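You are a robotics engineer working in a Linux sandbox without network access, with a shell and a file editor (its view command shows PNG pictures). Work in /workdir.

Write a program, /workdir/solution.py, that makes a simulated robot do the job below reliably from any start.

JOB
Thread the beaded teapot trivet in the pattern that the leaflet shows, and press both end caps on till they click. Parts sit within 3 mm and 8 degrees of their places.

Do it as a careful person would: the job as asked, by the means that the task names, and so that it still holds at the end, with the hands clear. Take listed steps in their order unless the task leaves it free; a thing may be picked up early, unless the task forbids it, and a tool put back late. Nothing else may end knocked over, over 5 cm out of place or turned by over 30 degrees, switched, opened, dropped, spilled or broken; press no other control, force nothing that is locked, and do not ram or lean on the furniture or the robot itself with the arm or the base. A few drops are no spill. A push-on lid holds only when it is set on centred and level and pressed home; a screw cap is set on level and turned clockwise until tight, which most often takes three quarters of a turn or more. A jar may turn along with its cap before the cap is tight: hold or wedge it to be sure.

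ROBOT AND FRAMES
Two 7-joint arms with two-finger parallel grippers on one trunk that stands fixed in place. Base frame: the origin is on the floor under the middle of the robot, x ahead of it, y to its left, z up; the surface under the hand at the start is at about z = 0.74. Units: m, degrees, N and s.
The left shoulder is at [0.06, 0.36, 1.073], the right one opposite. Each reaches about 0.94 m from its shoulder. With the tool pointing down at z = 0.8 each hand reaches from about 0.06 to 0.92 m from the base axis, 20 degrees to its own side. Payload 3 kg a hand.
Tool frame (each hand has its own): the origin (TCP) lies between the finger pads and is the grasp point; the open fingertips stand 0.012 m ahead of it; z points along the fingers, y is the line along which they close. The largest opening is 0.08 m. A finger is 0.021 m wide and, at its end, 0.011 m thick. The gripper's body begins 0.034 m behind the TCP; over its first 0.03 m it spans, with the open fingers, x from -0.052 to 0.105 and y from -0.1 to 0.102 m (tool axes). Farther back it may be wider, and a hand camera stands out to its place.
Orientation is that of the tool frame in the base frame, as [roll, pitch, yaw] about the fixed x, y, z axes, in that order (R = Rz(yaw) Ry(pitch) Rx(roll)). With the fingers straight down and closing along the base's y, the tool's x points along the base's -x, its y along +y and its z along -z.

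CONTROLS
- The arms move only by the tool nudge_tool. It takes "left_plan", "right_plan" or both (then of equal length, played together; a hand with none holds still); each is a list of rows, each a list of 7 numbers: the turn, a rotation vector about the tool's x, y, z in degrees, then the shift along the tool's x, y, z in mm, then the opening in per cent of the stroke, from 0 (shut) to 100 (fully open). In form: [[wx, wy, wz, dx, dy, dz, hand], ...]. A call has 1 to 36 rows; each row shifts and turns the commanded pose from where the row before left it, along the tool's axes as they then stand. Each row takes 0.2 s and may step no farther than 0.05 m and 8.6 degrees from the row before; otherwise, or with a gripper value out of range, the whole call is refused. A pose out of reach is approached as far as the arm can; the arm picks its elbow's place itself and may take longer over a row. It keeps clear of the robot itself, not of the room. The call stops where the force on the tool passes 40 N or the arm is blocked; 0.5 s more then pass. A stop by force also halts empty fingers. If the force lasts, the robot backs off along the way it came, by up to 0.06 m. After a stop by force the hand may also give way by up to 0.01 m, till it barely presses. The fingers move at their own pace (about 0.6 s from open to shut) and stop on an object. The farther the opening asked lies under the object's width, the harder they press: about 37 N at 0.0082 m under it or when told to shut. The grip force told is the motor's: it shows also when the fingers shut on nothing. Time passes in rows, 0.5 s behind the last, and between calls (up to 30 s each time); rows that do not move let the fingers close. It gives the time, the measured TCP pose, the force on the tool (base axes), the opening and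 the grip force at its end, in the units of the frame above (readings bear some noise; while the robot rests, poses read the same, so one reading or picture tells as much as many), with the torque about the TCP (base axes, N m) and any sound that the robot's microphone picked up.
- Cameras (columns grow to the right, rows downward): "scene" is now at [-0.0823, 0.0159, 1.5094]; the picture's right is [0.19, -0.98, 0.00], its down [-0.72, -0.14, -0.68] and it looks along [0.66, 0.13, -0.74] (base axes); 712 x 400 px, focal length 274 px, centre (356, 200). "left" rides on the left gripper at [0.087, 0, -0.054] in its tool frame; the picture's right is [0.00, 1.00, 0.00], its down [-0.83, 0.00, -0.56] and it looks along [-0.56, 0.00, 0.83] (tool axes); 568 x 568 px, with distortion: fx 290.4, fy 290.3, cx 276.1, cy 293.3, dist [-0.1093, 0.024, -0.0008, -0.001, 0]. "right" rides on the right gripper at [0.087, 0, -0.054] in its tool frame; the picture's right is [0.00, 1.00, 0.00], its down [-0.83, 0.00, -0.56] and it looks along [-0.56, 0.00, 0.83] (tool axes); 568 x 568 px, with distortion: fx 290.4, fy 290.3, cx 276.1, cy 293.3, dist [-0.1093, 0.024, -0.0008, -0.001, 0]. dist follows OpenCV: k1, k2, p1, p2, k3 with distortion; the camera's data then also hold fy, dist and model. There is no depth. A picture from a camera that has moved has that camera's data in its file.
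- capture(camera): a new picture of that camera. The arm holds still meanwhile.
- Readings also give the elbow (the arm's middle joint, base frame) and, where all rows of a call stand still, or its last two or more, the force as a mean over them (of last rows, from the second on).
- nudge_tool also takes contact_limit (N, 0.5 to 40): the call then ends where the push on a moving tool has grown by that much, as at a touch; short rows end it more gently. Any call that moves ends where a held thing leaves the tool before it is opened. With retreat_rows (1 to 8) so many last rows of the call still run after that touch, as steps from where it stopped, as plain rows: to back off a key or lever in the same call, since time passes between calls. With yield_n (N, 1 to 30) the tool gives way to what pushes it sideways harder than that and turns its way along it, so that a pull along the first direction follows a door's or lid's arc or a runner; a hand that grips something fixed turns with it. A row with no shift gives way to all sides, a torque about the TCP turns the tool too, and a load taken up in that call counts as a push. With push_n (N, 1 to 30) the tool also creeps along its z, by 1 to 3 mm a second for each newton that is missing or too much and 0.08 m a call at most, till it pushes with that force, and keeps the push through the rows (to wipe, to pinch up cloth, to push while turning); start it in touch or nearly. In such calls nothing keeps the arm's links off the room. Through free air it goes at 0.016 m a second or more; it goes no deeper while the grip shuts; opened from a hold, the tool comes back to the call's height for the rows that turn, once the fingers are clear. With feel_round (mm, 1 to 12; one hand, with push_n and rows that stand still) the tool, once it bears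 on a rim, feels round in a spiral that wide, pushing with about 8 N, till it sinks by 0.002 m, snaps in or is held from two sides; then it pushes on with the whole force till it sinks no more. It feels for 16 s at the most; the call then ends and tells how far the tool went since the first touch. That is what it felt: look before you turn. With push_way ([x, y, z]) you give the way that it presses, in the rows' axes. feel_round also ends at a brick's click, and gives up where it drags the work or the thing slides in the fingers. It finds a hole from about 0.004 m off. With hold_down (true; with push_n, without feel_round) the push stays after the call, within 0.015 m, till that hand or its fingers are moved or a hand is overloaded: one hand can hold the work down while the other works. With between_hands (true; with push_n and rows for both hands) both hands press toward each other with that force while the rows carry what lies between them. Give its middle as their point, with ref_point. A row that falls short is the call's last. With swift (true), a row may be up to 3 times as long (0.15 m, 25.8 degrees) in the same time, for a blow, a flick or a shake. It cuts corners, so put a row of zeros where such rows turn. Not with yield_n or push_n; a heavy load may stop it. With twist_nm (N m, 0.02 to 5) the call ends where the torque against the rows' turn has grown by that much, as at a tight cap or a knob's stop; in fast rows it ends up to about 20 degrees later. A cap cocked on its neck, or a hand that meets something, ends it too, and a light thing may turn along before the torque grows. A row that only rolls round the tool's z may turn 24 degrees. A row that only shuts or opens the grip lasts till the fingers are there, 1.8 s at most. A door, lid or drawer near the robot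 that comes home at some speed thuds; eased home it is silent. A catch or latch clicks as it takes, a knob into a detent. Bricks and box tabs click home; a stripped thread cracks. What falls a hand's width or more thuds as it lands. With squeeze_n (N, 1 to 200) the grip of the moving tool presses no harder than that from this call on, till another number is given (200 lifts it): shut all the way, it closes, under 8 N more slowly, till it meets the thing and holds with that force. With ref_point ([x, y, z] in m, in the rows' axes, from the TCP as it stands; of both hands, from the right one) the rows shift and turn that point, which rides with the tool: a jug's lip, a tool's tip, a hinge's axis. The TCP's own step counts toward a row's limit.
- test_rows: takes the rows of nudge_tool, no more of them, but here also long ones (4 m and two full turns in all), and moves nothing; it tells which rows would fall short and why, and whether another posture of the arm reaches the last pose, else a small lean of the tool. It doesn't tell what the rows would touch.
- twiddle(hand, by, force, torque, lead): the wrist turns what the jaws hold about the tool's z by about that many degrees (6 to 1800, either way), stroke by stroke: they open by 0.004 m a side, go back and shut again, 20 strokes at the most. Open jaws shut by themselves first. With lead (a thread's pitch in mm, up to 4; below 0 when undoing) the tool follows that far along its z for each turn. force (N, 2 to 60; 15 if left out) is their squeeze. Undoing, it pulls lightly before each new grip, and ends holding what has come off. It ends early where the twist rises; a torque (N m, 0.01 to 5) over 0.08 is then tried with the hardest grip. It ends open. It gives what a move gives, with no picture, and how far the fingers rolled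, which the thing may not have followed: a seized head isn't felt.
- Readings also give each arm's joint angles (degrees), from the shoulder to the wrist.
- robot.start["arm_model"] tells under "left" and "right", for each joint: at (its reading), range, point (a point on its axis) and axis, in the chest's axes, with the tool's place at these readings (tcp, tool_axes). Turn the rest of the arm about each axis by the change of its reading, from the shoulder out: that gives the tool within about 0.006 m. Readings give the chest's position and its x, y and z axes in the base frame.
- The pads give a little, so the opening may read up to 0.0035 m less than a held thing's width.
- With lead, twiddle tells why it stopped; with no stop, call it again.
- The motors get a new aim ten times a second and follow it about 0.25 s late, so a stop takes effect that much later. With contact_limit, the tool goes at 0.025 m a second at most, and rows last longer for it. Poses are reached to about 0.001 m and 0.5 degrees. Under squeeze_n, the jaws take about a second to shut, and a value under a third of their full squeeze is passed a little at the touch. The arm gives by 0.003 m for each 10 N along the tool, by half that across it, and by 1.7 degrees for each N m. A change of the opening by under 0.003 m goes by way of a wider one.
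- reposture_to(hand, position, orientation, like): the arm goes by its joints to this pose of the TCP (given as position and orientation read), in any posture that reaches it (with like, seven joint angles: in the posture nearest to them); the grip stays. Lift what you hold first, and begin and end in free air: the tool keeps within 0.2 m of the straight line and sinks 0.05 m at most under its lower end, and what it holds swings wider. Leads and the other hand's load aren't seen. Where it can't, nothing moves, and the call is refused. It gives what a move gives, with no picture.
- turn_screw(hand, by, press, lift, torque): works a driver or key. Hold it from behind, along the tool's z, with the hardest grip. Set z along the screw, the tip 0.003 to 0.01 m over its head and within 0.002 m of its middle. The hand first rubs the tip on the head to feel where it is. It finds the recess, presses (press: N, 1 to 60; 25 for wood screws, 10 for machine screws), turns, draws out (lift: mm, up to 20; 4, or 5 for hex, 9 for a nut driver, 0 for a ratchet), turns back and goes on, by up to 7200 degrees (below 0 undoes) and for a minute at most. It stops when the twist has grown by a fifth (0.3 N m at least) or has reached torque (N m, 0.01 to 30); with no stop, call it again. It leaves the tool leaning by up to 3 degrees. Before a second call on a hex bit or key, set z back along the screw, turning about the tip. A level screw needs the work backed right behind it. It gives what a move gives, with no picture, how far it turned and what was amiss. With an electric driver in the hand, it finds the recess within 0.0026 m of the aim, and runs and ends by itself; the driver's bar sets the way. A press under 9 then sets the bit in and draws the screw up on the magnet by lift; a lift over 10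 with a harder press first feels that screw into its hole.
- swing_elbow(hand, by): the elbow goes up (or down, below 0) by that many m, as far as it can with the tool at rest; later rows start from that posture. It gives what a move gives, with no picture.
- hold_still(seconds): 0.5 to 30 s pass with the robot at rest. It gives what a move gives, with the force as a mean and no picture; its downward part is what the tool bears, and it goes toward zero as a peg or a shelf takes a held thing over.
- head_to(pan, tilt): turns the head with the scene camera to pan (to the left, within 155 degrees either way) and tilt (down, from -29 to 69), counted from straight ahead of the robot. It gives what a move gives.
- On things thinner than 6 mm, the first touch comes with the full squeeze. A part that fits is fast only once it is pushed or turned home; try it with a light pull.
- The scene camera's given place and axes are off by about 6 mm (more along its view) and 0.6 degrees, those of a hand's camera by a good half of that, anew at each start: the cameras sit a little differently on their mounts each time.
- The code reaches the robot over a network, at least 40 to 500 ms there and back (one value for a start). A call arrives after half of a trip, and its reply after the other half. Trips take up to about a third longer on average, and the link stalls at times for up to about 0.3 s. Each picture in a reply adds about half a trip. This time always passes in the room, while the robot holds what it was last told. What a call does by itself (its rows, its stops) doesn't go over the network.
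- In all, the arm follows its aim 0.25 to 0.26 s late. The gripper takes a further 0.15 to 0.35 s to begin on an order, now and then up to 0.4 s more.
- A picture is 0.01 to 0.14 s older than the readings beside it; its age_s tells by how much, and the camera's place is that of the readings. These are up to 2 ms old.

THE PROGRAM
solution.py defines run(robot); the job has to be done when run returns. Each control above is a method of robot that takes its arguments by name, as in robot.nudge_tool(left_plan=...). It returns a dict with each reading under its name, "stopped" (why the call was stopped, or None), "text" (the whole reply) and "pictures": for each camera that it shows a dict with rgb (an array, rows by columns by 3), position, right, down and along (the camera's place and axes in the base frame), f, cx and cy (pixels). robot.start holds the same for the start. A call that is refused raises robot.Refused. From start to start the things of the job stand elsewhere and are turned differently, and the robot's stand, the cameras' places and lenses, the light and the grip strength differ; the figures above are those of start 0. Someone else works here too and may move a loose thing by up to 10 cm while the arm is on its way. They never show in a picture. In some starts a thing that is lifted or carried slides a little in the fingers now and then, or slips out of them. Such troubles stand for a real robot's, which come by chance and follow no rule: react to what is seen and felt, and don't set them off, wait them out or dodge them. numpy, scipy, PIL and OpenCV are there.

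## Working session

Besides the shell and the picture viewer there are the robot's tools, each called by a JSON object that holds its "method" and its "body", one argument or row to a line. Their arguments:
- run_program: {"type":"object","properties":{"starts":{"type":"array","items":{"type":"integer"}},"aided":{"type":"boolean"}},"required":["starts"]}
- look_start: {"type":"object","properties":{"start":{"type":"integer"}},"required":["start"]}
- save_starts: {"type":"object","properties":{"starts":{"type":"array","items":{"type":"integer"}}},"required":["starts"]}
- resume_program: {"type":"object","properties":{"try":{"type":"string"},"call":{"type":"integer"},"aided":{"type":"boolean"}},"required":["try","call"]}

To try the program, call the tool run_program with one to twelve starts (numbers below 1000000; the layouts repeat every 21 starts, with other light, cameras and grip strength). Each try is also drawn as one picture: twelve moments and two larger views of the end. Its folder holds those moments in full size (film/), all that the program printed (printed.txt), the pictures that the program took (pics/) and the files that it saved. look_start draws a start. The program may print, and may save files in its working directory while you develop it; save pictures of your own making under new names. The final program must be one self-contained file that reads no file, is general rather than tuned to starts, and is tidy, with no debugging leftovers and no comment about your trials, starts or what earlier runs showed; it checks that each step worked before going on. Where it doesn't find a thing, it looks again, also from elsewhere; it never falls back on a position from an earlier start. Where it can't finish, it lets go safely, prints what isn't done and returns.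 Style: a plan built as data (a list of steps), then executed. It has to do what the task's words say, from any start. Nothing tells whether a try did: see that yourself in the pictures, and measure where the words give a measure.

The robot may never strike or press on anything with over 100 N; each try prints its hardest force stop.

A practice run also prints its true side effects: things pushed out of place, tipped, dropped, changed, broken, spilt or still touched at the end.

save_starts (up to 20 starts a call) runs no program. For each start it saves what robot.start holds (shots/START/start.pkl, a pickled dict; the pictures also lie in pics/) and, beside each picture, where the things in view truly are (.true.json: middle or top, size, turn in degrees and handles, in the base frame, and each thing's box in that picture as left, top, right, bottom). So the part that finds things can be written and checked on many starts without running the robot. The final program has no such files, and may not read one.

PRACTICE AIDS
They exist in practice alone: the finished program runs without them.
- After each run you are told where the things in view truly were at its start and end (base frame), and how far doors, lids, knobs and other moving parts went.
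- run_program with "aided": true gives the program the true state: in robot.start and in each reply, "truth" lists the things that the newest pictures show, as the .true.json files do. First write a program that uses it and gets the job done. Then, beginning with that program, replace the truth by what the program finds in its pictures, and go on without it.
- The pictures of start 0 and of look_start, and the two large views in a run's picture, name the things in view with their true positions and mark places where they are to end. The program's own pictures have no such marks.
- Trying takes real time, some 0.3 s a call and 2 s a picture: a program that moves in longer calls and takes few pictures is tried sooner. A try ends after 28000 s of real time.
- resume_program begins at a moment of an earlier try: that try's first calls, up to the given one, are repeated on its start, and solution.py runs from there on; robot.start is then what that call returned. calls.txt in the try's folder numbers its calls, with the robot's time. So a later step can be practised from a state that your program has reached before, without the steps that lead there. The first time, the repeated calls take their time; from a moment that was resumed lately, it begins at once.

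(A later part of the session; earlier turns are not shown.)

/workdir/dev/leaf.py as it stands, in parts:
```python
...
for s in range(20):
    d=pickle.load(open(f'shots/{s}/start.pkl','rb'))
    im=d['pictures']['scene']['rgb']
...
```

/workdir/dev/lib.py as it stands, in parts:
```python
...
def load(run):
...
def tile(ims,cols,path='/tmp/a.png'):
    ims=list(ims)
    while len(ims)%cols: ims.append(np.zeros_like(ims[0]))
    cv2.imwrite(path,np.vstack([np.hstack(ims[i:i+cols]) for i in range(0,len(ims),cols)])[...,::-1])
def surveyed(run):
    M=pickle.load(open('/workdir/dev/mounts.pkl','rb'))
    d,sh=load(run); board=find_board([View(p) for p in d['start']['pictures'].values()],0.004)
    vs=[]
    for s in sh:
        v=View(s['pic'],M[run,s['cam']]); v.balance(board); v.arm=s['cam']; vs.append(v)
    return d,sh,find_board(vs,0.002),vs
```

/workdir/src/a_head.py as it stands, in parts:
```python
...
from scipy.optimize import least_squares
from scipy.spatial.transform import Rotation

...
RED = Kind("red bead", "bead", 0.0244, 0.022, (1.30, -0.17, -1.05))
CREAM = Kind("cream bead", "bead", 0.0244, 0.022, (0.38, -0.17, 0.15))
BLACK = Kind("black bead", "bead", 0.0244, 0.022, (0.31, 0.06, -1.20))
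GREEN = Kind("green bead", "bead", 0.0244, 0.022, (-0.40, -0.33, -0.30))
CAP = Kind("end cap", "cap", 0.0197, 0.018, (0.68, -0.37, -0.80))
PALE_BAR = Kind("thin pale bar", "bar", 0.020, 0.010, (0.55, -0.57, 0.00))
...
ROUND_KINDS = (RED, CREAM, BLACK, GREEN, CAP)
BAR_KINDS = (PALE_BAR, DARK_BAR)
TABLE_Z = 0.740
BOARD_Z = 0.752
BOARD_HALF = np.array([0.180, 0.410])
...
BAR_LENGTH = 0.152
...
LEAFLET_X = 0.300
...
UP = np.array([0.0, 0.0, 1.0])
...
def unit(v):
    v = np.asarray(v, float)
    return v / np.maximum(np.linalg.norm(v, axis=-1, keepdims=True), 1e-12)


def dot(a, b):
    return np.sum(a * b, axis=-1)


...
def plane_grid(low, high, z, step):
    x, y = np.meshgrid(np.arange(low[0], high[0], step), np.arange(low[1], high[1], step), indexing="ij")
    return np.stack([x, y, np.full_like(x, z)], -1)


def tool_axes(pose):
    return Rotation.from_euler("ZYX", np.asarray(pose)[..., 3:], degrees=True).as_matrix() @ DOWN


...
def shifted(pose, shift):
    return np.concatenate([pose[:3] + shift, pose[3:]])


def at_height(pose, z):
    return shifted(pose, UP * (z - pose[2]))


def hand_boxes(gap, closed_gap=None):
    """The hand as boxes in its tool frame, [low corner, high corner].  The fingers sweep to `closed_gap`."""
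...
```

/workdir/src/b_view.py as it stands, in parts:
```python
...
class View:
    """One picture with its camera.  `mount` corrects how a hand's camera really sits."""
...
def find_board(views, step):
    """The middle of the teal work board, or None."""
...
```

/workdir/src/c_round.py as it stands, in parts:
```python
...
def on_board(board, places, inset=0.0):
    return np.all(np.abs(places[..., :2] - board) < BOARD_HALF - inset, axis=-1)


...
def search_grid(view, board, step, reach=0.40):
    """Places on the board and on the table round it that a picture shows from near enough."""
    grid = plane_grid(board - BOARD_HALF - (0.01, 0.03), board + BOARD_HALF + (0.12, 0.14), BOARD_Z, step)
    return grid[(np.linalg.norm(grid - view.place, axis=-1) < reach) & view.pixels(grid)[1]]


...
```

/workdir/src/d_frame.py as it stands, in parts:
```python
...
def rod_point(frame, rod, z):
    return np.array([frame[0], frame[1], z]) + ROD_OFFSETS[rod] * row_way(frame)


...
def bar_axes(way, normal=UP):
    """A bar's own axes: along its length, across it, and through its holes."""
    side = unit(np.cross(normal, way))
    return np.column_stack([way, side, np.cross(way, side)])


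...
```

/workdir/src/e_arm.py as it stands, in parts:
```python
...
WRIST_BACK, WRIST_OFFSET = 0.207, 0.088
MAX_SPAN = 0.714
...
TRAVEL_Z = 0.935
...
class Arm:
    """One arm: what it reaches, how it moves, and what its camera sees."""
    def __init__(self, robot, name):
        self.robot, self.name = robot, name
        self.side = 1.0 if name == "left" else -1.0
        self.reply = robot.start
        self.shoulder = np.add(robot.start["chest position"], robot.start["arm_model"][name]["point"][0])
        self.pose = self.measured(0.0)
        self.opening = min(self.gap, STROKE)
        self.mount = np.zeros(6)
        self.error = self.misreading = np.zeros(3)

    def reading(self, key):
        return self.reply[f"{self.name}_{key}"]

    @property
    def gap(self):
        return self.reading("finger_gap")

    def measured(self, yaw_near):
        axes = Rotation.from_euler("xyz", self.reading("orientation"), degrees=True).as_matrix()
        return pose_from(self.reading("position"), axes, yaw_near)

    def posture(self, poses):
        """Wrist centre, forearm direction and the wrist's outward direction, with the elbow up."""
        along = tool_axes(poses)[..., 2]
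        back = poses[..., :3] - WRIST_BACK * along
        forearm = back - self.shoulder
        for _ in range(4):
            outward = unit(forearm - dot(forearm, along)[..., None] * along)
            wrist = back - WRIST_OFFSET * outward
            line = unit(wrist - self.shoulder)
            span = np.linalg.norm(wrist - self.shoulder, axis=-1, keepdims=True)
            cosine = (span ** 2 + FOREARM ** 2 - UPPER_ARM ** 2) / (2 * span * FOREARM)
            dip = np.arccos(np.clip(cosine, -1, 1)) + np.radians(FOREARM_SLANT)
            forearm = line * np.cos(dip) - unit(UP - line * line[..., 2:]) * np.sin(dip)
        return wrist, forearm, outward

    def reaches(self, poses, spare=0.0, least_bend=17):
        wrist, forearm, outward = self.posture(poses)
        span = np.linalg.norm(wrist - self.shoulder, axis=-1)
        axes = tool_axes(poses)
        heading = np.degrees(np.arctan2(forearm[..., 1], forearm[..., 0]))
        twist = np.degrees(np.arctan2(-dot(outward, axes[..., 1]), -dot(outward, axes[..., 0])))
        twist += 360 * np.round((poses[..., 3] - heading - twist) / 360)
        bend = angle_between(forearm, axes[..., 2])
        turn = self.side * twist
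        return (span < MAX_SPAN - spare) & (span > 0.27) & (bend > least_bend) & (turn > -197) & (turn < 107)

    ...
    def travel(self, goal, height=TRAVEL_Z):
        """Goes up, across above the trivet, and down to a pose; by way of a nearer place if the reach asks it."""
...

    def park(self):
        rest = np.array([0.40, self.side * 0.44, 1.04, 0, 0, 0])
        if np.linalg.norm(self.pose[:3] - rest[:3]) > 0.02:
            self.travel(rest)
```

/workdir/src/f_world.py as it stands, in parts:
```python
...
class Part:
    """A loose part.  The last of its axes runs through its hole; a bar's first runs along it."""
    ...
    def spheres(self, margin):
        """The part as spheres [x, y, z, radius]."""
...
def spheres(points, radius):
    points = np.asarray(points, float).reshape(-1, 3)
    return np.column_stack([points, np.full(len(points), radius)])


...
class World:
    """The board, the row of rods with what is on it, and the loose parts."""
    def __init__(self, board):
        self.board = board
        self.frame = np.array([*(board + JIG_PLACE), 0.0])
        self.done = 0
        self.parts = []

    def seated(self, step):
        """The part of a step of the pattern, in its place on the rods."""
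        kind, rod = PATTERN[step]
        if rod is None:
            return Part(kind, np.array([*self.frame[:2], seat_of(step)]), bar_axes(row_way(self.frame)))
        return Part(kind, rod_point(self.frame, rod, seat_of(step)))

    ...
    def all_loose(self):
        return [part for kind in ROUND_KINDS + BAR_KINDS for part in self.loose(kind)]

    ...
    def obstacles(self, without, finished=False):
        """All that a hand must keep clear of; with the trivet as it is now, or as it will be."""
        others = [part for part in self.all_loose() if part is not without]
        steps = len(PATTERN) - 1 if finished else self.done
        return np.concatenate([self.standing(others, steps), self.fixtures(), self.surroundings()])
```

```bash
cd /workdir && cat > src/g_grip.py <<'EOF'
# ---------------------------------------------------------------- choosing grips and places

LEANS = np.array(list(product((0, -8, 8, -15, 15, -22, 22, -28, 28, 36, 44), (0, -7, 7, -14, 14))), float)
YAWS = np.arange(-200.0, 111.0, 10.0)  # of the left hand; the right hand's are their mirror image
THREAD_YAW = -90.0
BOX_CORNERS = np.array(list(product((0, 1), repeat=3)))


@dataclass
class Grip:
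    """Where a hand takes a part or sets it down, and from what height above that it may come fast."""
    arm: Arm
    pose: np.ndarray
    opening: float
    cost: float
    hover: float = 0.06

    @property
    def above(self):
        return shifted(self.pose, UP * self.hover)


def clear_of_floor(world, poses, boxes):
    """Whether the hand stays above the board and the table, and in front of the leaflet."""
    corners = boxes[:, BOX_CORNERS, np.arange(3)].reshape(-1, 3)
    points = poses[:, None, :3] + corners @ tool_axes(poses).transpose(0, 2, 1)
    floor = np.where(on_board(world.board, points, -0.001), BOARD_Z, TABLE_Z) + np.where(corners[:, 2] > 0, 0.0012, 0.004)
    return np.all((points[..., 2] > floor) & (points[..., 0] < world.board[0] + LEAFLET_X - 0.005), axis=1)


def room_for_boxes(poses, boxes, obstacles):
    """How far boxes that ride with the hand stay clear of spheres."""
    obstacles = obstacles[np.linalg.norm(obstacles[:, None, :3] - poses[:, :3], axis=-1).min(1) < 0.22]
    local = ((obstacles[:, :3] - poses[:, None, :3]) @ tool_axes(poses)).astype(np.float32)
    room = np.ones(len(poses))
    for low, high in boxes.astype(np.float32):
        outside = np.maximum(np.maximum(low - local, local - high), 0)
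        gaps = np.sqrt(np.einsum("nmi,nmi->nm", outside, outside)) - obstacles[:, 3]
        room = np.minimum(room, gaps.min(1, initial=1.0))
    return room


def room_for_arm(arm, poses, boxes, obstacles):
    """How far the hand, the wrist and the forearm stay clear of spheres."""
    wrist, forearm, _ = arm.posture(poses)
    along = tool_axes(poses)[..., 2]
    back = poses[:, :3] - WRIST_BACK * along
    bulge = wrist - arm.side * 0.055 * unit(np.cross(UP, forearm))
    tall = obstacles[obstacles[:, 2] > 0.83]
    room = room_for_boxes(poses, boxes, obstacles)
    for start, span, radius in ((back, 0.07 * along, 0.047), (back, wrist - back, 0.06),
                                (wrist, -0.25 * forearm, 0.06), (bulge, -0.15 * forearm, 0.055)):
        offsets, span = tall[:, :3] - start[:, None], span[:, None]
        offsets -= np.clip(dot(offsets, span) / dot(span, span), 0, 1)[..., None] * span
        room = np.minimum(room, (np.linalg.norm(offsets, axis=-1) - radius - tall[:, 3]).min(1))
    return room


def best_pose(world, arm, poses, costs, width, obstacles, own=None):
    """The cheapest of these poses that the arm reaches with room for its open fingers, or None."""
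    for lift in (0.0, 0.17):
        keep = arm.reaches(poses + [0, 0, lift, 0, 0, 0])
        poses, costs = poses[keep], costs[keep]
        if not len(poses):
            return None
    costs = costs + 0.5 * ~arm.reaches(poses, spare=0.012)
    best = None
    for opening, extra in ((width + 0.014, 0.0), (width + 0.007, 0.5)):
        boxes = hand_boxes(opening, width)
        order = np.argsort(costs)
        for batch in np.array_split(order, len(order) // 48 + 1):
            if best is not None and costs[batch[0]] + extra >= best.cost:
                break
            batch = batch[clear_of_floor(world, poses[batch], boxes)]
            if not len(batch):
                continue
            room = room_for_arm(arm, poses[batch], boxes, obstacles)
            if own is not None:
                room = np.minimum(room, room_for_boxes(poses[batch], boxes[6:], own))
            total = np.where(room > 0, costs[batch] + extra + 400 * np.maximum(0.004 - room, 0), np.inf)
            if total.min() < (best.cost if best else np.inf):
                best = Grip(arm, poses[batch[total.argmin()]], opening, total.min())
    while best is not None and best.hover < 0.15:
        if room_for_arm(arm, best.above[None], hand_boxes(best.opening), obstacles)[0] > 0.007:
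            break
        best.hover += 0.03
    return best


def tilts_after(part, axes):
    """For hands with these axes round a part: its tilt once the hand has taken each of the leans."""
    ups = tool_axes(np.column_stack([np.zeros((len(LEANS), 4)), LEANS]))[:, 2]
    cosines = (part.axes[:, 2] @ axes) @ ups.T
    return np.degrees(np.arccos(np.clip(cosines if part.kind is CAP else np.abs(cosines), -1, 1)))


def grip_poses(arm, part, upright_only):
    """Poses of a hand round a part, with their costs."""
    leans = LEANS[:1] if upright_only else LEANS
    if part.kind.shape == "bar":
        way = part.axes[:, 0]
        yaws = np.degrees(np.arctan2(way[1], way[0])) + np.arange(-360, 361, 180)
        leans = leans[leans[:, 1] == 0]
        offsets = (0, 0.02, 0.04) if upright_only else (0, 0.02, 0.04, 0.055, 0.066, 0.073)
        offsets, depth = np.unique(np.outer(offsets, (1, -1))), 0.014 - part.upright_size / 2
    else:
        way, yaws, offsets, depth = np.zeros(3), arm.side * YAWS, (0,), 0.006 if part.kind is CAP else 0.005
    choices = [(yaw, *lean, offset, lift) for yaw, lean, offset, lift in product(yaws, leans, offsets, (0, 0.0015, 0.003, 0.0045))]
    yaw, pitch, roll, offset, lift = np.array(choices).T
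    poses = np.column_stack([part.centre + offset[:, None] * way + lift[:, None] * UP, yaw, pitch, roll])
    axes = tool_axes(poses)
    poses[:, :3] -= depth * axes[..., 2]
    costs = (0.003 * np.abs(arm.side * yaw - THREAD_YAW) + 0.02 * np.abs(pitch) + 0.04 * np.abs(roll)
             + 20 * np.abs(offset) + 200 * lift)
    if part.kind.shape != "bar":
        costs += 0.1 * tilts_after(part, axes)[:, LEANS[:, 1] == 0].min(1)
        costs[depth - lift * axes[:, 2, 2] > 0.0086] = np.inf
    return poses[costs < np.inf], costs[costs < np.inf]


def thread_pose(world, arm, step, held, height):
    """The pose that has a held part over its place on the rods, with the hand at this height."""
    pose = np.array([0, 0, 0, arm.side * THREAD_YAW + world.frame[2], 0, 0])
    pose[:3] = world.seated(step).centre - tool_axes(pose) @ held
    return at_height(pose, height)


def threading_arms(world, arms):
    """The arms that reach all the rods with ease."""
    poses = np.array([[*rod_point(world.frame, rod, z), 0, 0, 0] for rod in (0, 3) for z in (0.868, TRAVEL_Z)])
    able = [arm for arm in arms if arm.reaches(poses + [0, 0, 0, arm.side * THREAD_YAW, 0, 0], spare=0.02).all()]
    return able or [min(arms, key=lambda arm: np.linalg.norm(arm.shoulder[:2] - world.frame[:2]))]


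def choose_grip(world, arms, part, direct, obstacles, like=None):
    """The best grip on a part, or None.  With a `direct` grip the part can go straight on to the rods."""
    if direct and not part.is_upright:
        return None
    grips = []
    for arm in threading_arms(world, arms) if direct else arms:
        poses, costs = grip_poses(arm, part, direct)
        for earlier, weight in [(grip, 2.0) for grip in world.failed] + [(like, -1.5)]:
            if earlier is not None and earlier.arm is arm:
                spread = (0.015, 0.015, 0.015, 25, 25, 25) if weight > 0 else (0.015, 0.015, 0.015, 8, 8, 8)
                costs = costs + weight * np.exp(-np.sum(((poses - earlier.pose) / spread) ** 2, axis=1))
        own = part.spheres(0.001) if part.kind.shape == "bar" else None
        grips.append(best_pose(world, arm, poses, costs + 0.4 * arm.parked, part.grip_width, obstacles, own))
    return min(filter(None, grips), key=lambda grip: grip.cost, default=None)


def carried(held, pose):
    """A part that is given in the tool frame, with the hand at this pose."""
    axes = tool_axes(pose)
    return Part(held.kind, pose[:3] + axes @ held.centre, axes @ held.axes)


def choose_spot(world, arms, arm, held, avoid=()):
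    """Where and how to set a held part down, as upright as can be and easy to take from there; or None."""
    obstacles = np.concatenate([world.obstacles(None, finished=True), spheres(avoid, 0.03)])
    tree = KDTree(obstacles[:, :2])
    spots = plane_grid(world.board - BOARD_HALF + 0.03, world.board + BOARD_HALF - 0.029, 0.0, 0.015).reshape(-1, 3)
    tilts = tilts_after(held, np.eye(3)) + 0.05 * np.abs(LEANS[:, 1])
    reach = np.linspace(-1, 1, 9)[:, None] * (BAR_LENGTH / 2 - 0.008) if held.kind.shape == "bar" else np.zeros((1, 1))
    for number in np.argsort(tilts)[:12]:
        poses, costs = [], []
        for yaw in arm.side * YAWS[2::3]:
            if held.kind.shape == "bar":
                yaw = round(yaw / 30) * 30
            pose = np.array([0, 0, 0, yaw, *LEANS[number]])
            part = carried(held, pose)
            points = (spots[:, None] + reach * part.axes[:, 0])[..., :2]
            distance, nearest = tree.query(points)
            free = (distance - obstacles[nearest, 3]).min(1) - held.kind.width / 2
            edge = (BOARD_HALF - np.abs(points - world.board)).min((1, 2))
            place = spots - part.centre + UP * (BOARD_Z + part.upright_size / 2)
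            cost = (30 * np.maximum(0.03 - free, 0) + 15 * np.maximum(0.09 - edge, 0) + 0.002 * abs(yaw - arm.pose[3])
                    + 2 * np.linalg.norm(place[:, :2] - arm.pose[:2], axis=1))
            usable = (free > 0.008) & (edge > 0.025)
            poses.append(np.column_stack([place, np.tile(pose[3:], (len(place), 1))])[usable])
            costs.append(cost[usable])
        poses, costs = np.concatenate(poses), np.concatenate(costs)
        lying = poses[:, :3] + tool_axes(poses) @ held.centre
        handy = np.any([other.reaches(np.column_stack([lying, np.tile([other.side * THREAD_YAW, 0, 0], (len(lying), 1))]), 0.025)
                        for other in threading_arms(world, arms)], axis=0)
        costs += 5 * ~handy
        fallback = None
        for _ in range(25):
            spot = best_pose(world, arm, poses, costs, held.grip_width_in_hand, obstacles) if len(poses) else None
            if spot is None:
                break
            part = carried(held, spot.pose)
            part.axes = bar_axes(unit(part.axes[:, 0] * [1, 1, 0])) if held.kind.shape == "bar" else np.eye(3)
            again = choose_grip(world, arms, part, True, obstacles)
            if again is not None and again.cost < 1.6:
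                return spot
            fallback = fallback or spot
            keep = (np.linalg.norm(poses[:, :3] - spot.pose[:3], axis=1) > 0.025) | (np.abs(poses[:, 3] - spot.pose[3]) > 100)
            poses, costs = poses[keep], costs[keep]
        if fallback is not None:
            return fallback
    return None
EOF
python3 - <<'EOF'
import re
p='/workdir/src/a_head.py'; s=open(p).read()
s=s.replace("from scipy.spatial.transform import Rotation","from scipy.spatial import KDTree\nfrom scipy.spatial.transform import Rotation")
open(p,'w').write(s)
p='/workdir/src/c_round.py'; s=open(p).read()
s=s.replace("plane_grid(board - BOARD_HALF - (0.01, 0.03), board + BOARD_HALF + (0.12, 0.14), BOARD_Z, step)","plane_grid(board - BOARD_HALF - (0.01, 0.12), board + BOARD_HALF + (0.12, 0.12), BOARD_Z, step)")
open(p,'w').write(s)
p='/workdir/src/f_world.py'; s=open(p).read()
s=s.replace('''    @property
    def trust(self):''','''    @property
    def is_upright(self):
        return self.tilt < (3.5 if self.kind.shape == "bar" else 14)

    @property
    def upright_size(self):
        """How tall the part is as it lies."""
        if self.kind.shape == "bar":
            return np.abs(self.axes[2, 1:]) @ (self.kind.width, self.kind.height)
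        return self.kind.height if self.is_upright else self.kind.width

    @property
    def grip_width(self):
        return self.kind.height if self.kind.shape == "bar" and self.tilt > 45 else self.kind.width

    @property
    def grip_width_in_hand(self):
        return self.kind.height if self.kind.shape == "bar" and abs(self.axes[1, 2]) > 0.7 else self.kind.width

    @property
    def trust(self):''')
s=s.replace("        self.parts = []\n\n    def seated","        self.parts = []\n        self.failed = []\n\n    def seated")
s=s.replace("others = [part for part in self.all_loose() if part is not without]","others = [part for part in self.parts if part is not without]")
open(p,'w').write(s)
p='/workdir/src/e_arm.py'; s=open(p).read()
s=s.replace('''        self.error = self.misreading = np.zeros(3)
''','''        self.error = self.misreading = np.zeros(3)
        self.rest = np.array([0.40, self.side * 0.44, 1.04, 0, 0, 0])
        self.max_span = MAX_SPAN
''')
s=s.replace("(span < MAX_SPAN - spare)","(span < self.max_span - spare)")
s=s.replace('''    def park(self):
        rest = np.array([0.40, self.side * 0.44, 1.04, 0, 0, 0])
        if np.linalg.norm(self.pose[:3] - rest[:3]) > 0.02:
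            self.travel(rest)
''','''    @property
    def parked(self):
        return np.linalg.norm(self.pose[:3] - self.rest[:3]) < 0.02

    def park(self):
        if not self.parked:
            self.travel(self.rest)
''')
open(p,'w').write(s)
EOF
python3 -c "
exec(open('dev/lib.py').read())
W=pickle.load(open('dev/worlds.pkl','rb'))
k=list(W)[0]; print(type(W[k]), W[k].keys()); print(W[k]['parts'][:2])
"
```

```text
<class 'dict'> dict_keys(['board', 'frame', 'parts'])
[('thin pale bar', array([0.7047, 0.1845, 0.7564]), array([[ 0.0023, -1.    , -0.    ],
       [ 1.    ,  0.0023, -0.0025],
       [ 0.0025,  0.    ,  1.    ]]), 3.0), ('thick dark bar', array([0.7734, 0.4475, 0.7596]), array([[ 0.5607, -0.828 ,  0.0001],
       [ 0.828 ,  0.5607,  0.0001],
       [-0.0001, -0.    ,  1.    ]]), 3.0)]
```

```bash
cd /workdir && cat >> dev/lib.py <<'EOF'
class FakeRobot:
    def __init__(s,start): s.start=start
def offline(run):
    W=pickle.load(open('/workdir/dev/worlds.pkl','rb'))[run]
    d=pickle.load(open('/workdir/'+run+'/log.pkl','rb'))
    arms=[Arm(FakeRobot(d['start']),n) for n in ('left','right')]
    w=World(W['board']); w.frame=W['frame']
    K={k.name:k for k in ROUND_KINDS+BAR_KINDS}
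    w.parts=[Part(K[n],c,a) for n,c,a,t in W['parts']]
    return w,arms
def in_hand(part,pose):
    A=tool_axes(pose); return Part(part.kind,(part.centre-pose[:3])@A,A.T@part.axes)
EOF
cat > dev/plan_test.py <<'EOF'
exec(open('dev/lib.py').read())
for run in sys.argv[1:]:
    run='runs/009_start'+run
    w,arms=offline(run); print(run,w.board,[a.name for a in threading_arms(w,arms)])
    for p in w.parts:
        t=time.time()
        g=choose_grip(w,arms,p,True,w.obstacles(p,True))
        if g is not None and g.cost<0.8: continue
        s='direct'
        if g is None:
            g=choose_grip(w,arms,p,False,w.obstacles(p)); s='move'
        if g is None: print('  ',p.kind.name,p.centre,'NONE',round(time.time()-t,2)); continue
        line_=f'   {p.kind.name:14} {p.centre-[*w.frame[:2],0]} {s} {g.arm.name} {g.pose[3:].round()} z{g.pose[2]:.4f} o{g.opening:.3f} c{g.cost:.2f} h{g.hover:.2f} t{time.time()-t:.2f}'
        if s=='move':
            t=time.time(); g.arm.pose=g.pose; ps=w.parts; w.parts=[q for q in ps if q is not p]
            sp=choose_spot(w,arms,g.arm,in_hand(p,g.pose)); w.parts=ps
            line_+=' -> '+('NONE' if sp is None else f'{sp.pose.round(3)} c{sp.cost:.2f}')+f' t{time.time()-t:.2f}'
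        print(line_)
EOF
python3 dev/plan_test.py 0 1 3 6
```

```text
runs/009_start0 [0.6856 0.1557] ['left']
   thin pale bar  [0.0491 0.0288 0.7564] move left [-90.  -8.   0.] z0.7670 o0.034 c3.35 h0.06 t0.80 -> [  0.776   0.24    0.768 -90.     -8.      0.   ] c0.15 t0.77
   red bead       [ 0.1484 -0.1758  0.7627] move right [ 60. -15.   0.] z0.7676 o0.038 c0.39 h0.06 t0.42 -> [  0.746   0.044   0.768  90.    -15.      0.   ] c0.23 t0.34
   red bead       [ 0.1041 -0.2699  0.763 ] move right [90.  0.  0.] z0.7680 o0.038 c0.00 h0.06 t0.44 -> [ 0.716  0.031  0.768 90.     0.     0.   ] c0.30 t0.31
   cream bead     [ 0.1672 -0.2539  0.7631] move right [40. -8.  0.] z0.7680 o0.038 c0.31 h0.06 t0.26 -> [ 0.745  0.046  0.768 -0.    -8.     0.   ] c0.41 t0.23
   end cap        [-0.0141 -0.3507  0.7601] move right [90.  0.  0.] z0.7661 o0.034 c0.00 h0.06 t0.33 -> [ 0.611 -0.164  0.767 90.     0.     0.   ] c0.16 t0.20
   cream bead     [-0.1328  0.1099  0.7633] move right [90.  0.  0.] z0.7683 o0.038 c0.00 h0.06 t0.42 -> [ 0.596  0.031  0.768 90.     0.     0.   ] c0.49 t0.31
   green bead     [0.2017 0.1569 0.7629] move left [-10.  -8.   0.] z0.7679 o0.038 c0.40 h0.06 t0.26 -> [ 0.775  0.271  0.768  0.    -8.     0.   ] c0.20 t0.36
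runs/009_start1 [0.7346 0.1562] ['left']
   thin pale bar [0.9082 0.1684 0.757 ] NONE 0.1
   red bead       [ 0.0706 -0.262   0.7632] move right [90.  0.  0.] z0.7682 o0.038 c0.00 h0.06 t0.37 -> [ 0.645 -0.089  0.768 90.     0.     0.   ] c0.55 t0.33
   red bead       [-0.0224 -0.3592  0.763 ] move right [90.  0.  0.] z0.7680 o0.038 c0.00 h0.06 t0.44 -> [ 0.645 -0.104  0.768 90.     0.     0.   ] c0.51 t0.36
   red bead       [ 0.0763 -0.1749  0.7634] move right [80. -8.  0.] z0.7683 o0.038 c0.19 h0.06 t0.36 -> [ 0.75   0.03   0.768 90.    -8.     0.   ] c0.31 t0.28
   black bead     [-0.0579 -0.0749  0.763 ] move right [20.  0.  0.] z0.7680 o0.038 c0.21 h0.09 t0.52 -> [ 0.63   0.076  0.768 30.     0.     0.   ] c0.28 t0.30
   end cap        [0.0457 0.0219 0.7601] move left [-180.  -15.    0.] z0.7674 o0.034 c0.94 h0.09 t0.70 -> [   0.781    0.256    0.768 -180.     -15.       0.   ] c0.17 t0.37
   cream bead     [0.1827 0.1992 0.7635] move left [-20. -15.   0.] z0.7684 o0.038 c0.51 h0.06 t0.27 -> [  0.824   0.362   0.768 -30.    -15.      0.   ] c0.15 t0.36
runs/009_start3 [0.6856 0.0055] ['left', 'right']
   cream bead     [0.0424 0.0888 0.7627] move left [-170.    0.    0.] z0.7677 o0.038 c0.37 h0.09 t0.81 -> [   0.731    0.09     0.768 -180.       0.       0.   ] c0.09 t0.40
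runs/009_start6 [0.6844 0.1554] ['left']
   thin pale bar  [-0.0819  0.0669  0.7568] move left [-132.    0.    0.] z0.7659 o0.034 c0.93 h0.06 t0.25 -> [  0.594   0.035   0.766 -90.      0.      0.   ] c0.76 t0.27
   cream bead     [ 0.0874 -0.285   0.7632] move right [90.  0.  0.] z0.7682 o0.038 c0.00 h0.06 t0.32 -> [ 0.729 -0.015  0.768 90.     0.     0.   ] c0.27 t0.31
   green bead     [ 0.1726 -0.1513  0.7623] move right [ 50. -28.   0.] z0.7682 o0.038 c0.98 h0.06 t0.27 -> [  0.728  -0.017   0.769  60.    -28.      0.   ] c0.26 t0.26
   green bead     [-0.1361  0.1689  0.7631] move left [-90.   8.   0.] z0.7680 o0.038 c0.16 h0.06 t0.44 -> [  0.594   0.405   0.768 -90.      8.      0.   ] c0.41 t0.41
   cream bead     [-0.1321  0.2409  0.7631] move left [-90.  -8.   0.] z0.7680 o0.038 c0.16 h0.06 t0.34 -> [  0.594   0.406   0.768 -90.     -8.      0.   ] c0.34 t0.35
   red bead [0.9083 0.1805 0.7523] NONE 0.31
   end cap [0.8815 0.0863 0.7504] NONE 0.27
```

```bash
cd /workdir && cat > /tmp/t.py <<'EOF'
exec(open('dev/lib.py').read())
for run,sel in (('runs/009_start1',lambda p:p.kind is PALE_BAR),('runs/009_start6',lambda p:p.centre[2]<0.755)):
  w,arms=offline(run)
  print(arms[0].robot.start['arm_model']['left']['range'])
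  for p in filter(sel,w.parts):
    print(p.kind.name,p.centre,p.axes[:,0],w.frame)
    for arm in arms:
        poses,costs=grip_poses(arm,p,False)
        r0=arm.reaches(poses); r1=arm.reaches(poses+[0,0,.17,0,0,0])
        wr=arm.posture(poses)[0]; span=np.linalg.norm(wr-arm.shoulder,axis=1)
        b=hand_boxes(p.grip_width+0.007,p.grip_width)
        fl=clear_of_floor(w,poses,b)
        print(arm.name,len(poses),r0.sum(),r1.sum(),(r0&r1&fl).sum(),span[fl].min())
        P=poses[r0&r1&fl]
        if len(P):
            ob=w.obstacles(p)
            rb=room_for_boxes(P,b,ob); ra=room_for_arm(arm,P,b,ob); rf=room_for_boxes(P,b[:6],ob)
            for i in np.argsort(-ra)[:6]: print('   ',P[i],rf[i].round(4),rb[i].round(4),ra[i].round(4))
EOF
python3 /tmp/t.py
```

```text
[[-164.0, 164.0], [-99.0, 99.0], [-164.0, 164.0], [6.0, 174.0], [-164.0, 164.0], [-33.0, 179.0], [-209.0, 119.0]]
thin pale bar [0.9082 0.1684 0.757 ] [ 0.121  -0.9926 -0.0008] [0.7046 0.1562 0.1374]
left 2420 0 0 0 0.7499125321714155
right 2420 0 0 0 0.8603638151629607
[[-164.0, 164.0], [-99.0, 99.0], [-164.0, 164.0], [6.0, 174.0], [-164.0, 164.0], [-33.0, 179.0], [-209.0, 119.0]]
red bead [0.9083 0.1805 0.7523] [-0.7099  0.3219 -0.6265] [ 0.6544  0.1554 -0.0137]
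left 5504 183 617 15 0.6990555771746964
    [   0.9048    0.1799    0.7604 -170.       44.        0.    ] -0.0052 -0.0052 -0.0087
    [   0.9059    0.1803    0.7597 -160.       28.        7.    ] -0.0043 -0.0043 -0.0092
    [   0.9059    0.1807    0.7597 -200.       28.       -7.    ] -0.0032 -0.0032 -0.0114
    [   0.905     0.1793    0.7604 -160.       44.        0.    ] -0.0048 -0.0048 -0.012
    [   0.9055    0.1794    0.7593 -170.       36.       -7.    ] -0.0058 -0.0058 -0.0125
    [   0.9055    0.1795    0.7594 -160.       36.        0.    ] -0.0049 -0.0049 -0.0126
right 5504 0 0 0 0.8279466017725418
end cap [0.8815 0.0863 0.7504] [1. 0. 0.] [ 0.6544  0.1554 -0.0137]
left 3968 160 486 7 0.6983997185341665
    [   0.8787    0.0863    0.7572 -180.       28.        0.    ] -0.0016 -0.0016 -0.0244
    [   0.8788    0.0868    0.7572 -190.       28.        0.    ] -0.0043 -0.0043 -0.0296
    [   0.8781    0.0857    0.7583 -170.       36.        0.    ] -0.002 -0.002 -0.0298
    [   0.8789    0.0872    0.7572 -200.       28.        0.    ] -0.0064 -0.0064 -0.0309
    [   0.8781    0.0857    0.7568 -170.       36.        0.    ] -0.0032 -0.0032 -0.0311
    [   0.878     0.0863    0.7583 -180.       36.        0.    ] 0.0006 0.0006 -0.0393
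right 3968 0 0 0 0.7655216569755271
```

```bash
cd /workdir && cat > /tmp/t.py <<'EOF'
exec(open('dev/lib.py').read())
K={'large red bead':RED,'large cream bead':CREAM,'large black bead':BLACK,'large green bead':GREEN}
for s in range(20):
    d=pickle.load(open(f'shots/{s}/start.pkl','rb'))
    b=find_board([View(p) for p in d['pictures'].values()],0.004)
    b=np.array([0.635+0.05*np.round((b[0]-0.635)/0.05),0.005+0.05*np.round((b[1]-0.005)/0.05)])
    T=[]
    for f in glob.glob(f'shots/{s}/pics/*.true.json'):
        for t in json.load(open(f))['things']:
            if 'centre' in t and not any(o['name']==t['name'] and np.linalg.norm(np.subtract(o['centre'],t['centre']))<0.004 for o in T): T.append(t)
    w=World(b); arms=[Arm(FakeRobot(d),n) for n in ('left','right')]
    w.parts=[Part(K[t['name']],np.array(t['centre'])) for t in T if t['name'] in K]
    print(s,b,len(w.parts),[a.name for a in threading_arms(w,arms)],{t['name'] for t in T}-set(K))
    for p,t in zip(w.parts,[t for t in T if t['name'] in K]):
        g=choose_grip(w,arms,p,True,w.obstacles(p)) or choose_grip(w,arms,p,False,w.obstacles(p))
        if g is None or t['tilt']>5 or g.cost>1.2:
            print('     ',p.kind.name,p.centre,'rel',(p.centre[:2]-b).round(3),'tilt',t['tilt'],'dist',[round(np.linalg.norm((p.centre-a.shoulder)[:2]),3) for a in arms], None if g is None else (g.arm.name,g.pose[3:],round(g.cost,2)))
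EOF
python3 /tmp/t.py
```

```text
0 [0.685 0.155] 16 ['left'] set()
1 [0.735 0.155] 16 ['left'] set()
2 [0.685 0.155] 16 ['left'] set()
3 [0.685 0.005] 16 ['left', 'right'] set()
4 [0.685 0.155] 16 ['left'] set()
5 [0.685 0.155] 16 ['left'] set()
      cream bead [0.612 0.141 0.763] rel [-0.073 -0.014] tilt 0 dist [np.float64(0.594), np.float64(0.745)] ('right', array([ -0., -15.,   0.]), np.float64(1.83))
6 [0.685 0.155] 16 ['left'] set()
      red bead [0.909 0.18  0.752] rel [0.224 0.025] tilt 43 dist [np.float64(0.868), np.float64(1.006)] None
7 [0.635 0.055] 16 ['left', 'right'] set()
8 [0.735 0.105] 16 ['left'] set()
9 [0.635 0.155] 16 ['left'] set()
10 [0.635 0.105] 16 ['left', 'right'] set()
      cream bead [0.561 0.146 0.763] rel [-0.074  0.041] tilt 0 dist [np.float64(0.545), np.float64(0.712)] ('right', array([ -0., -15.,   0.]), np.float64(1.47))
      green bead [0.831 0.295 0.752] rel [0.196 0.19 ] tilt 98 dist [np.float64(0.774), np.float64(1.012)] None
11 [0.685 0.055] 16 ['left', 'right'] set()
      cream bead [0.877 0.204 0.752] rel [0.192 0.149] tilt 67 dist [np.float64(0.832), np.float64(0.993)] ('left', array([  0., -22.,   0.]), np.float64(1.86))
12 [0.685 0.105] 16 ['left'] set()
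      black bead [0.878 0.226 0.752] rel [0.193 0.121] tilt 82 dist [np.float64(0.829), np.float64(1.006)] ('left', array([-180.,   22.,    0.]), np.float64(1.86))
      red bead [0.699 0.053 0.763] rel [ 0.014 -0.052] tilt 0 dist [np.float64(0.709), np.float64(0.761)] ('left', array([-180.,  -15.,    0.]), np.float64(1.47))
13 [0.685 0.205] 16 ['left'] set()
14 [0.685 0.105] 16 ['left'] set()
      green bead [ 0.882 -0.11   0.752] rel [ 0.197 -0.215] tilt 95 dist [np.float64(0.947), np.float64(0.859)] None
15 [0.685 0.155] 16 ['left'] set()
      cream bead [0.665 0.047 0.763] rel [-0.02  -0.108] tilt 0 dist [np.float64(0.681), np.float64(0.729)] ('left', array([-100.,    0.,    0.]), np.float64(1.34))
      red bead [ 0.861 -0.025  0.763] rel [ 0.176 -0.18 ] tilt 1 dist [np.float64(0.889), np.float64(0.868)] ('right', array([180.,  36.,   0.]), np.float64(1.79))
16 [0.635 0.055] 16 ['left', 'right'] set()
      green bead [0.828 0.121 0.752] rel [0.193 0.066] tilt 62 dist [np.float64(0.804), np.float64(0.906)] ('left', array([ 0., -8.,  0.]), np.float64(1.26))
17 [0.735 0.105] 16 ['left'] set()
      red bead [ 0.895 -0.065  0.763] rel [ 0.16 -0.17] tilt 0 dist [np.float64(0.937), np.float64(0.886)] None
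18 [0.685 0.205] 16 ['left'] set()
      red bead [0.881 0.087 0.752] rel [ 0.196 -0.118] tilt 92 dist [np.float64(0.865), np.float64(0.935)] None
19 [0.685 0.055] 16 ['left', 'right'] set()
```

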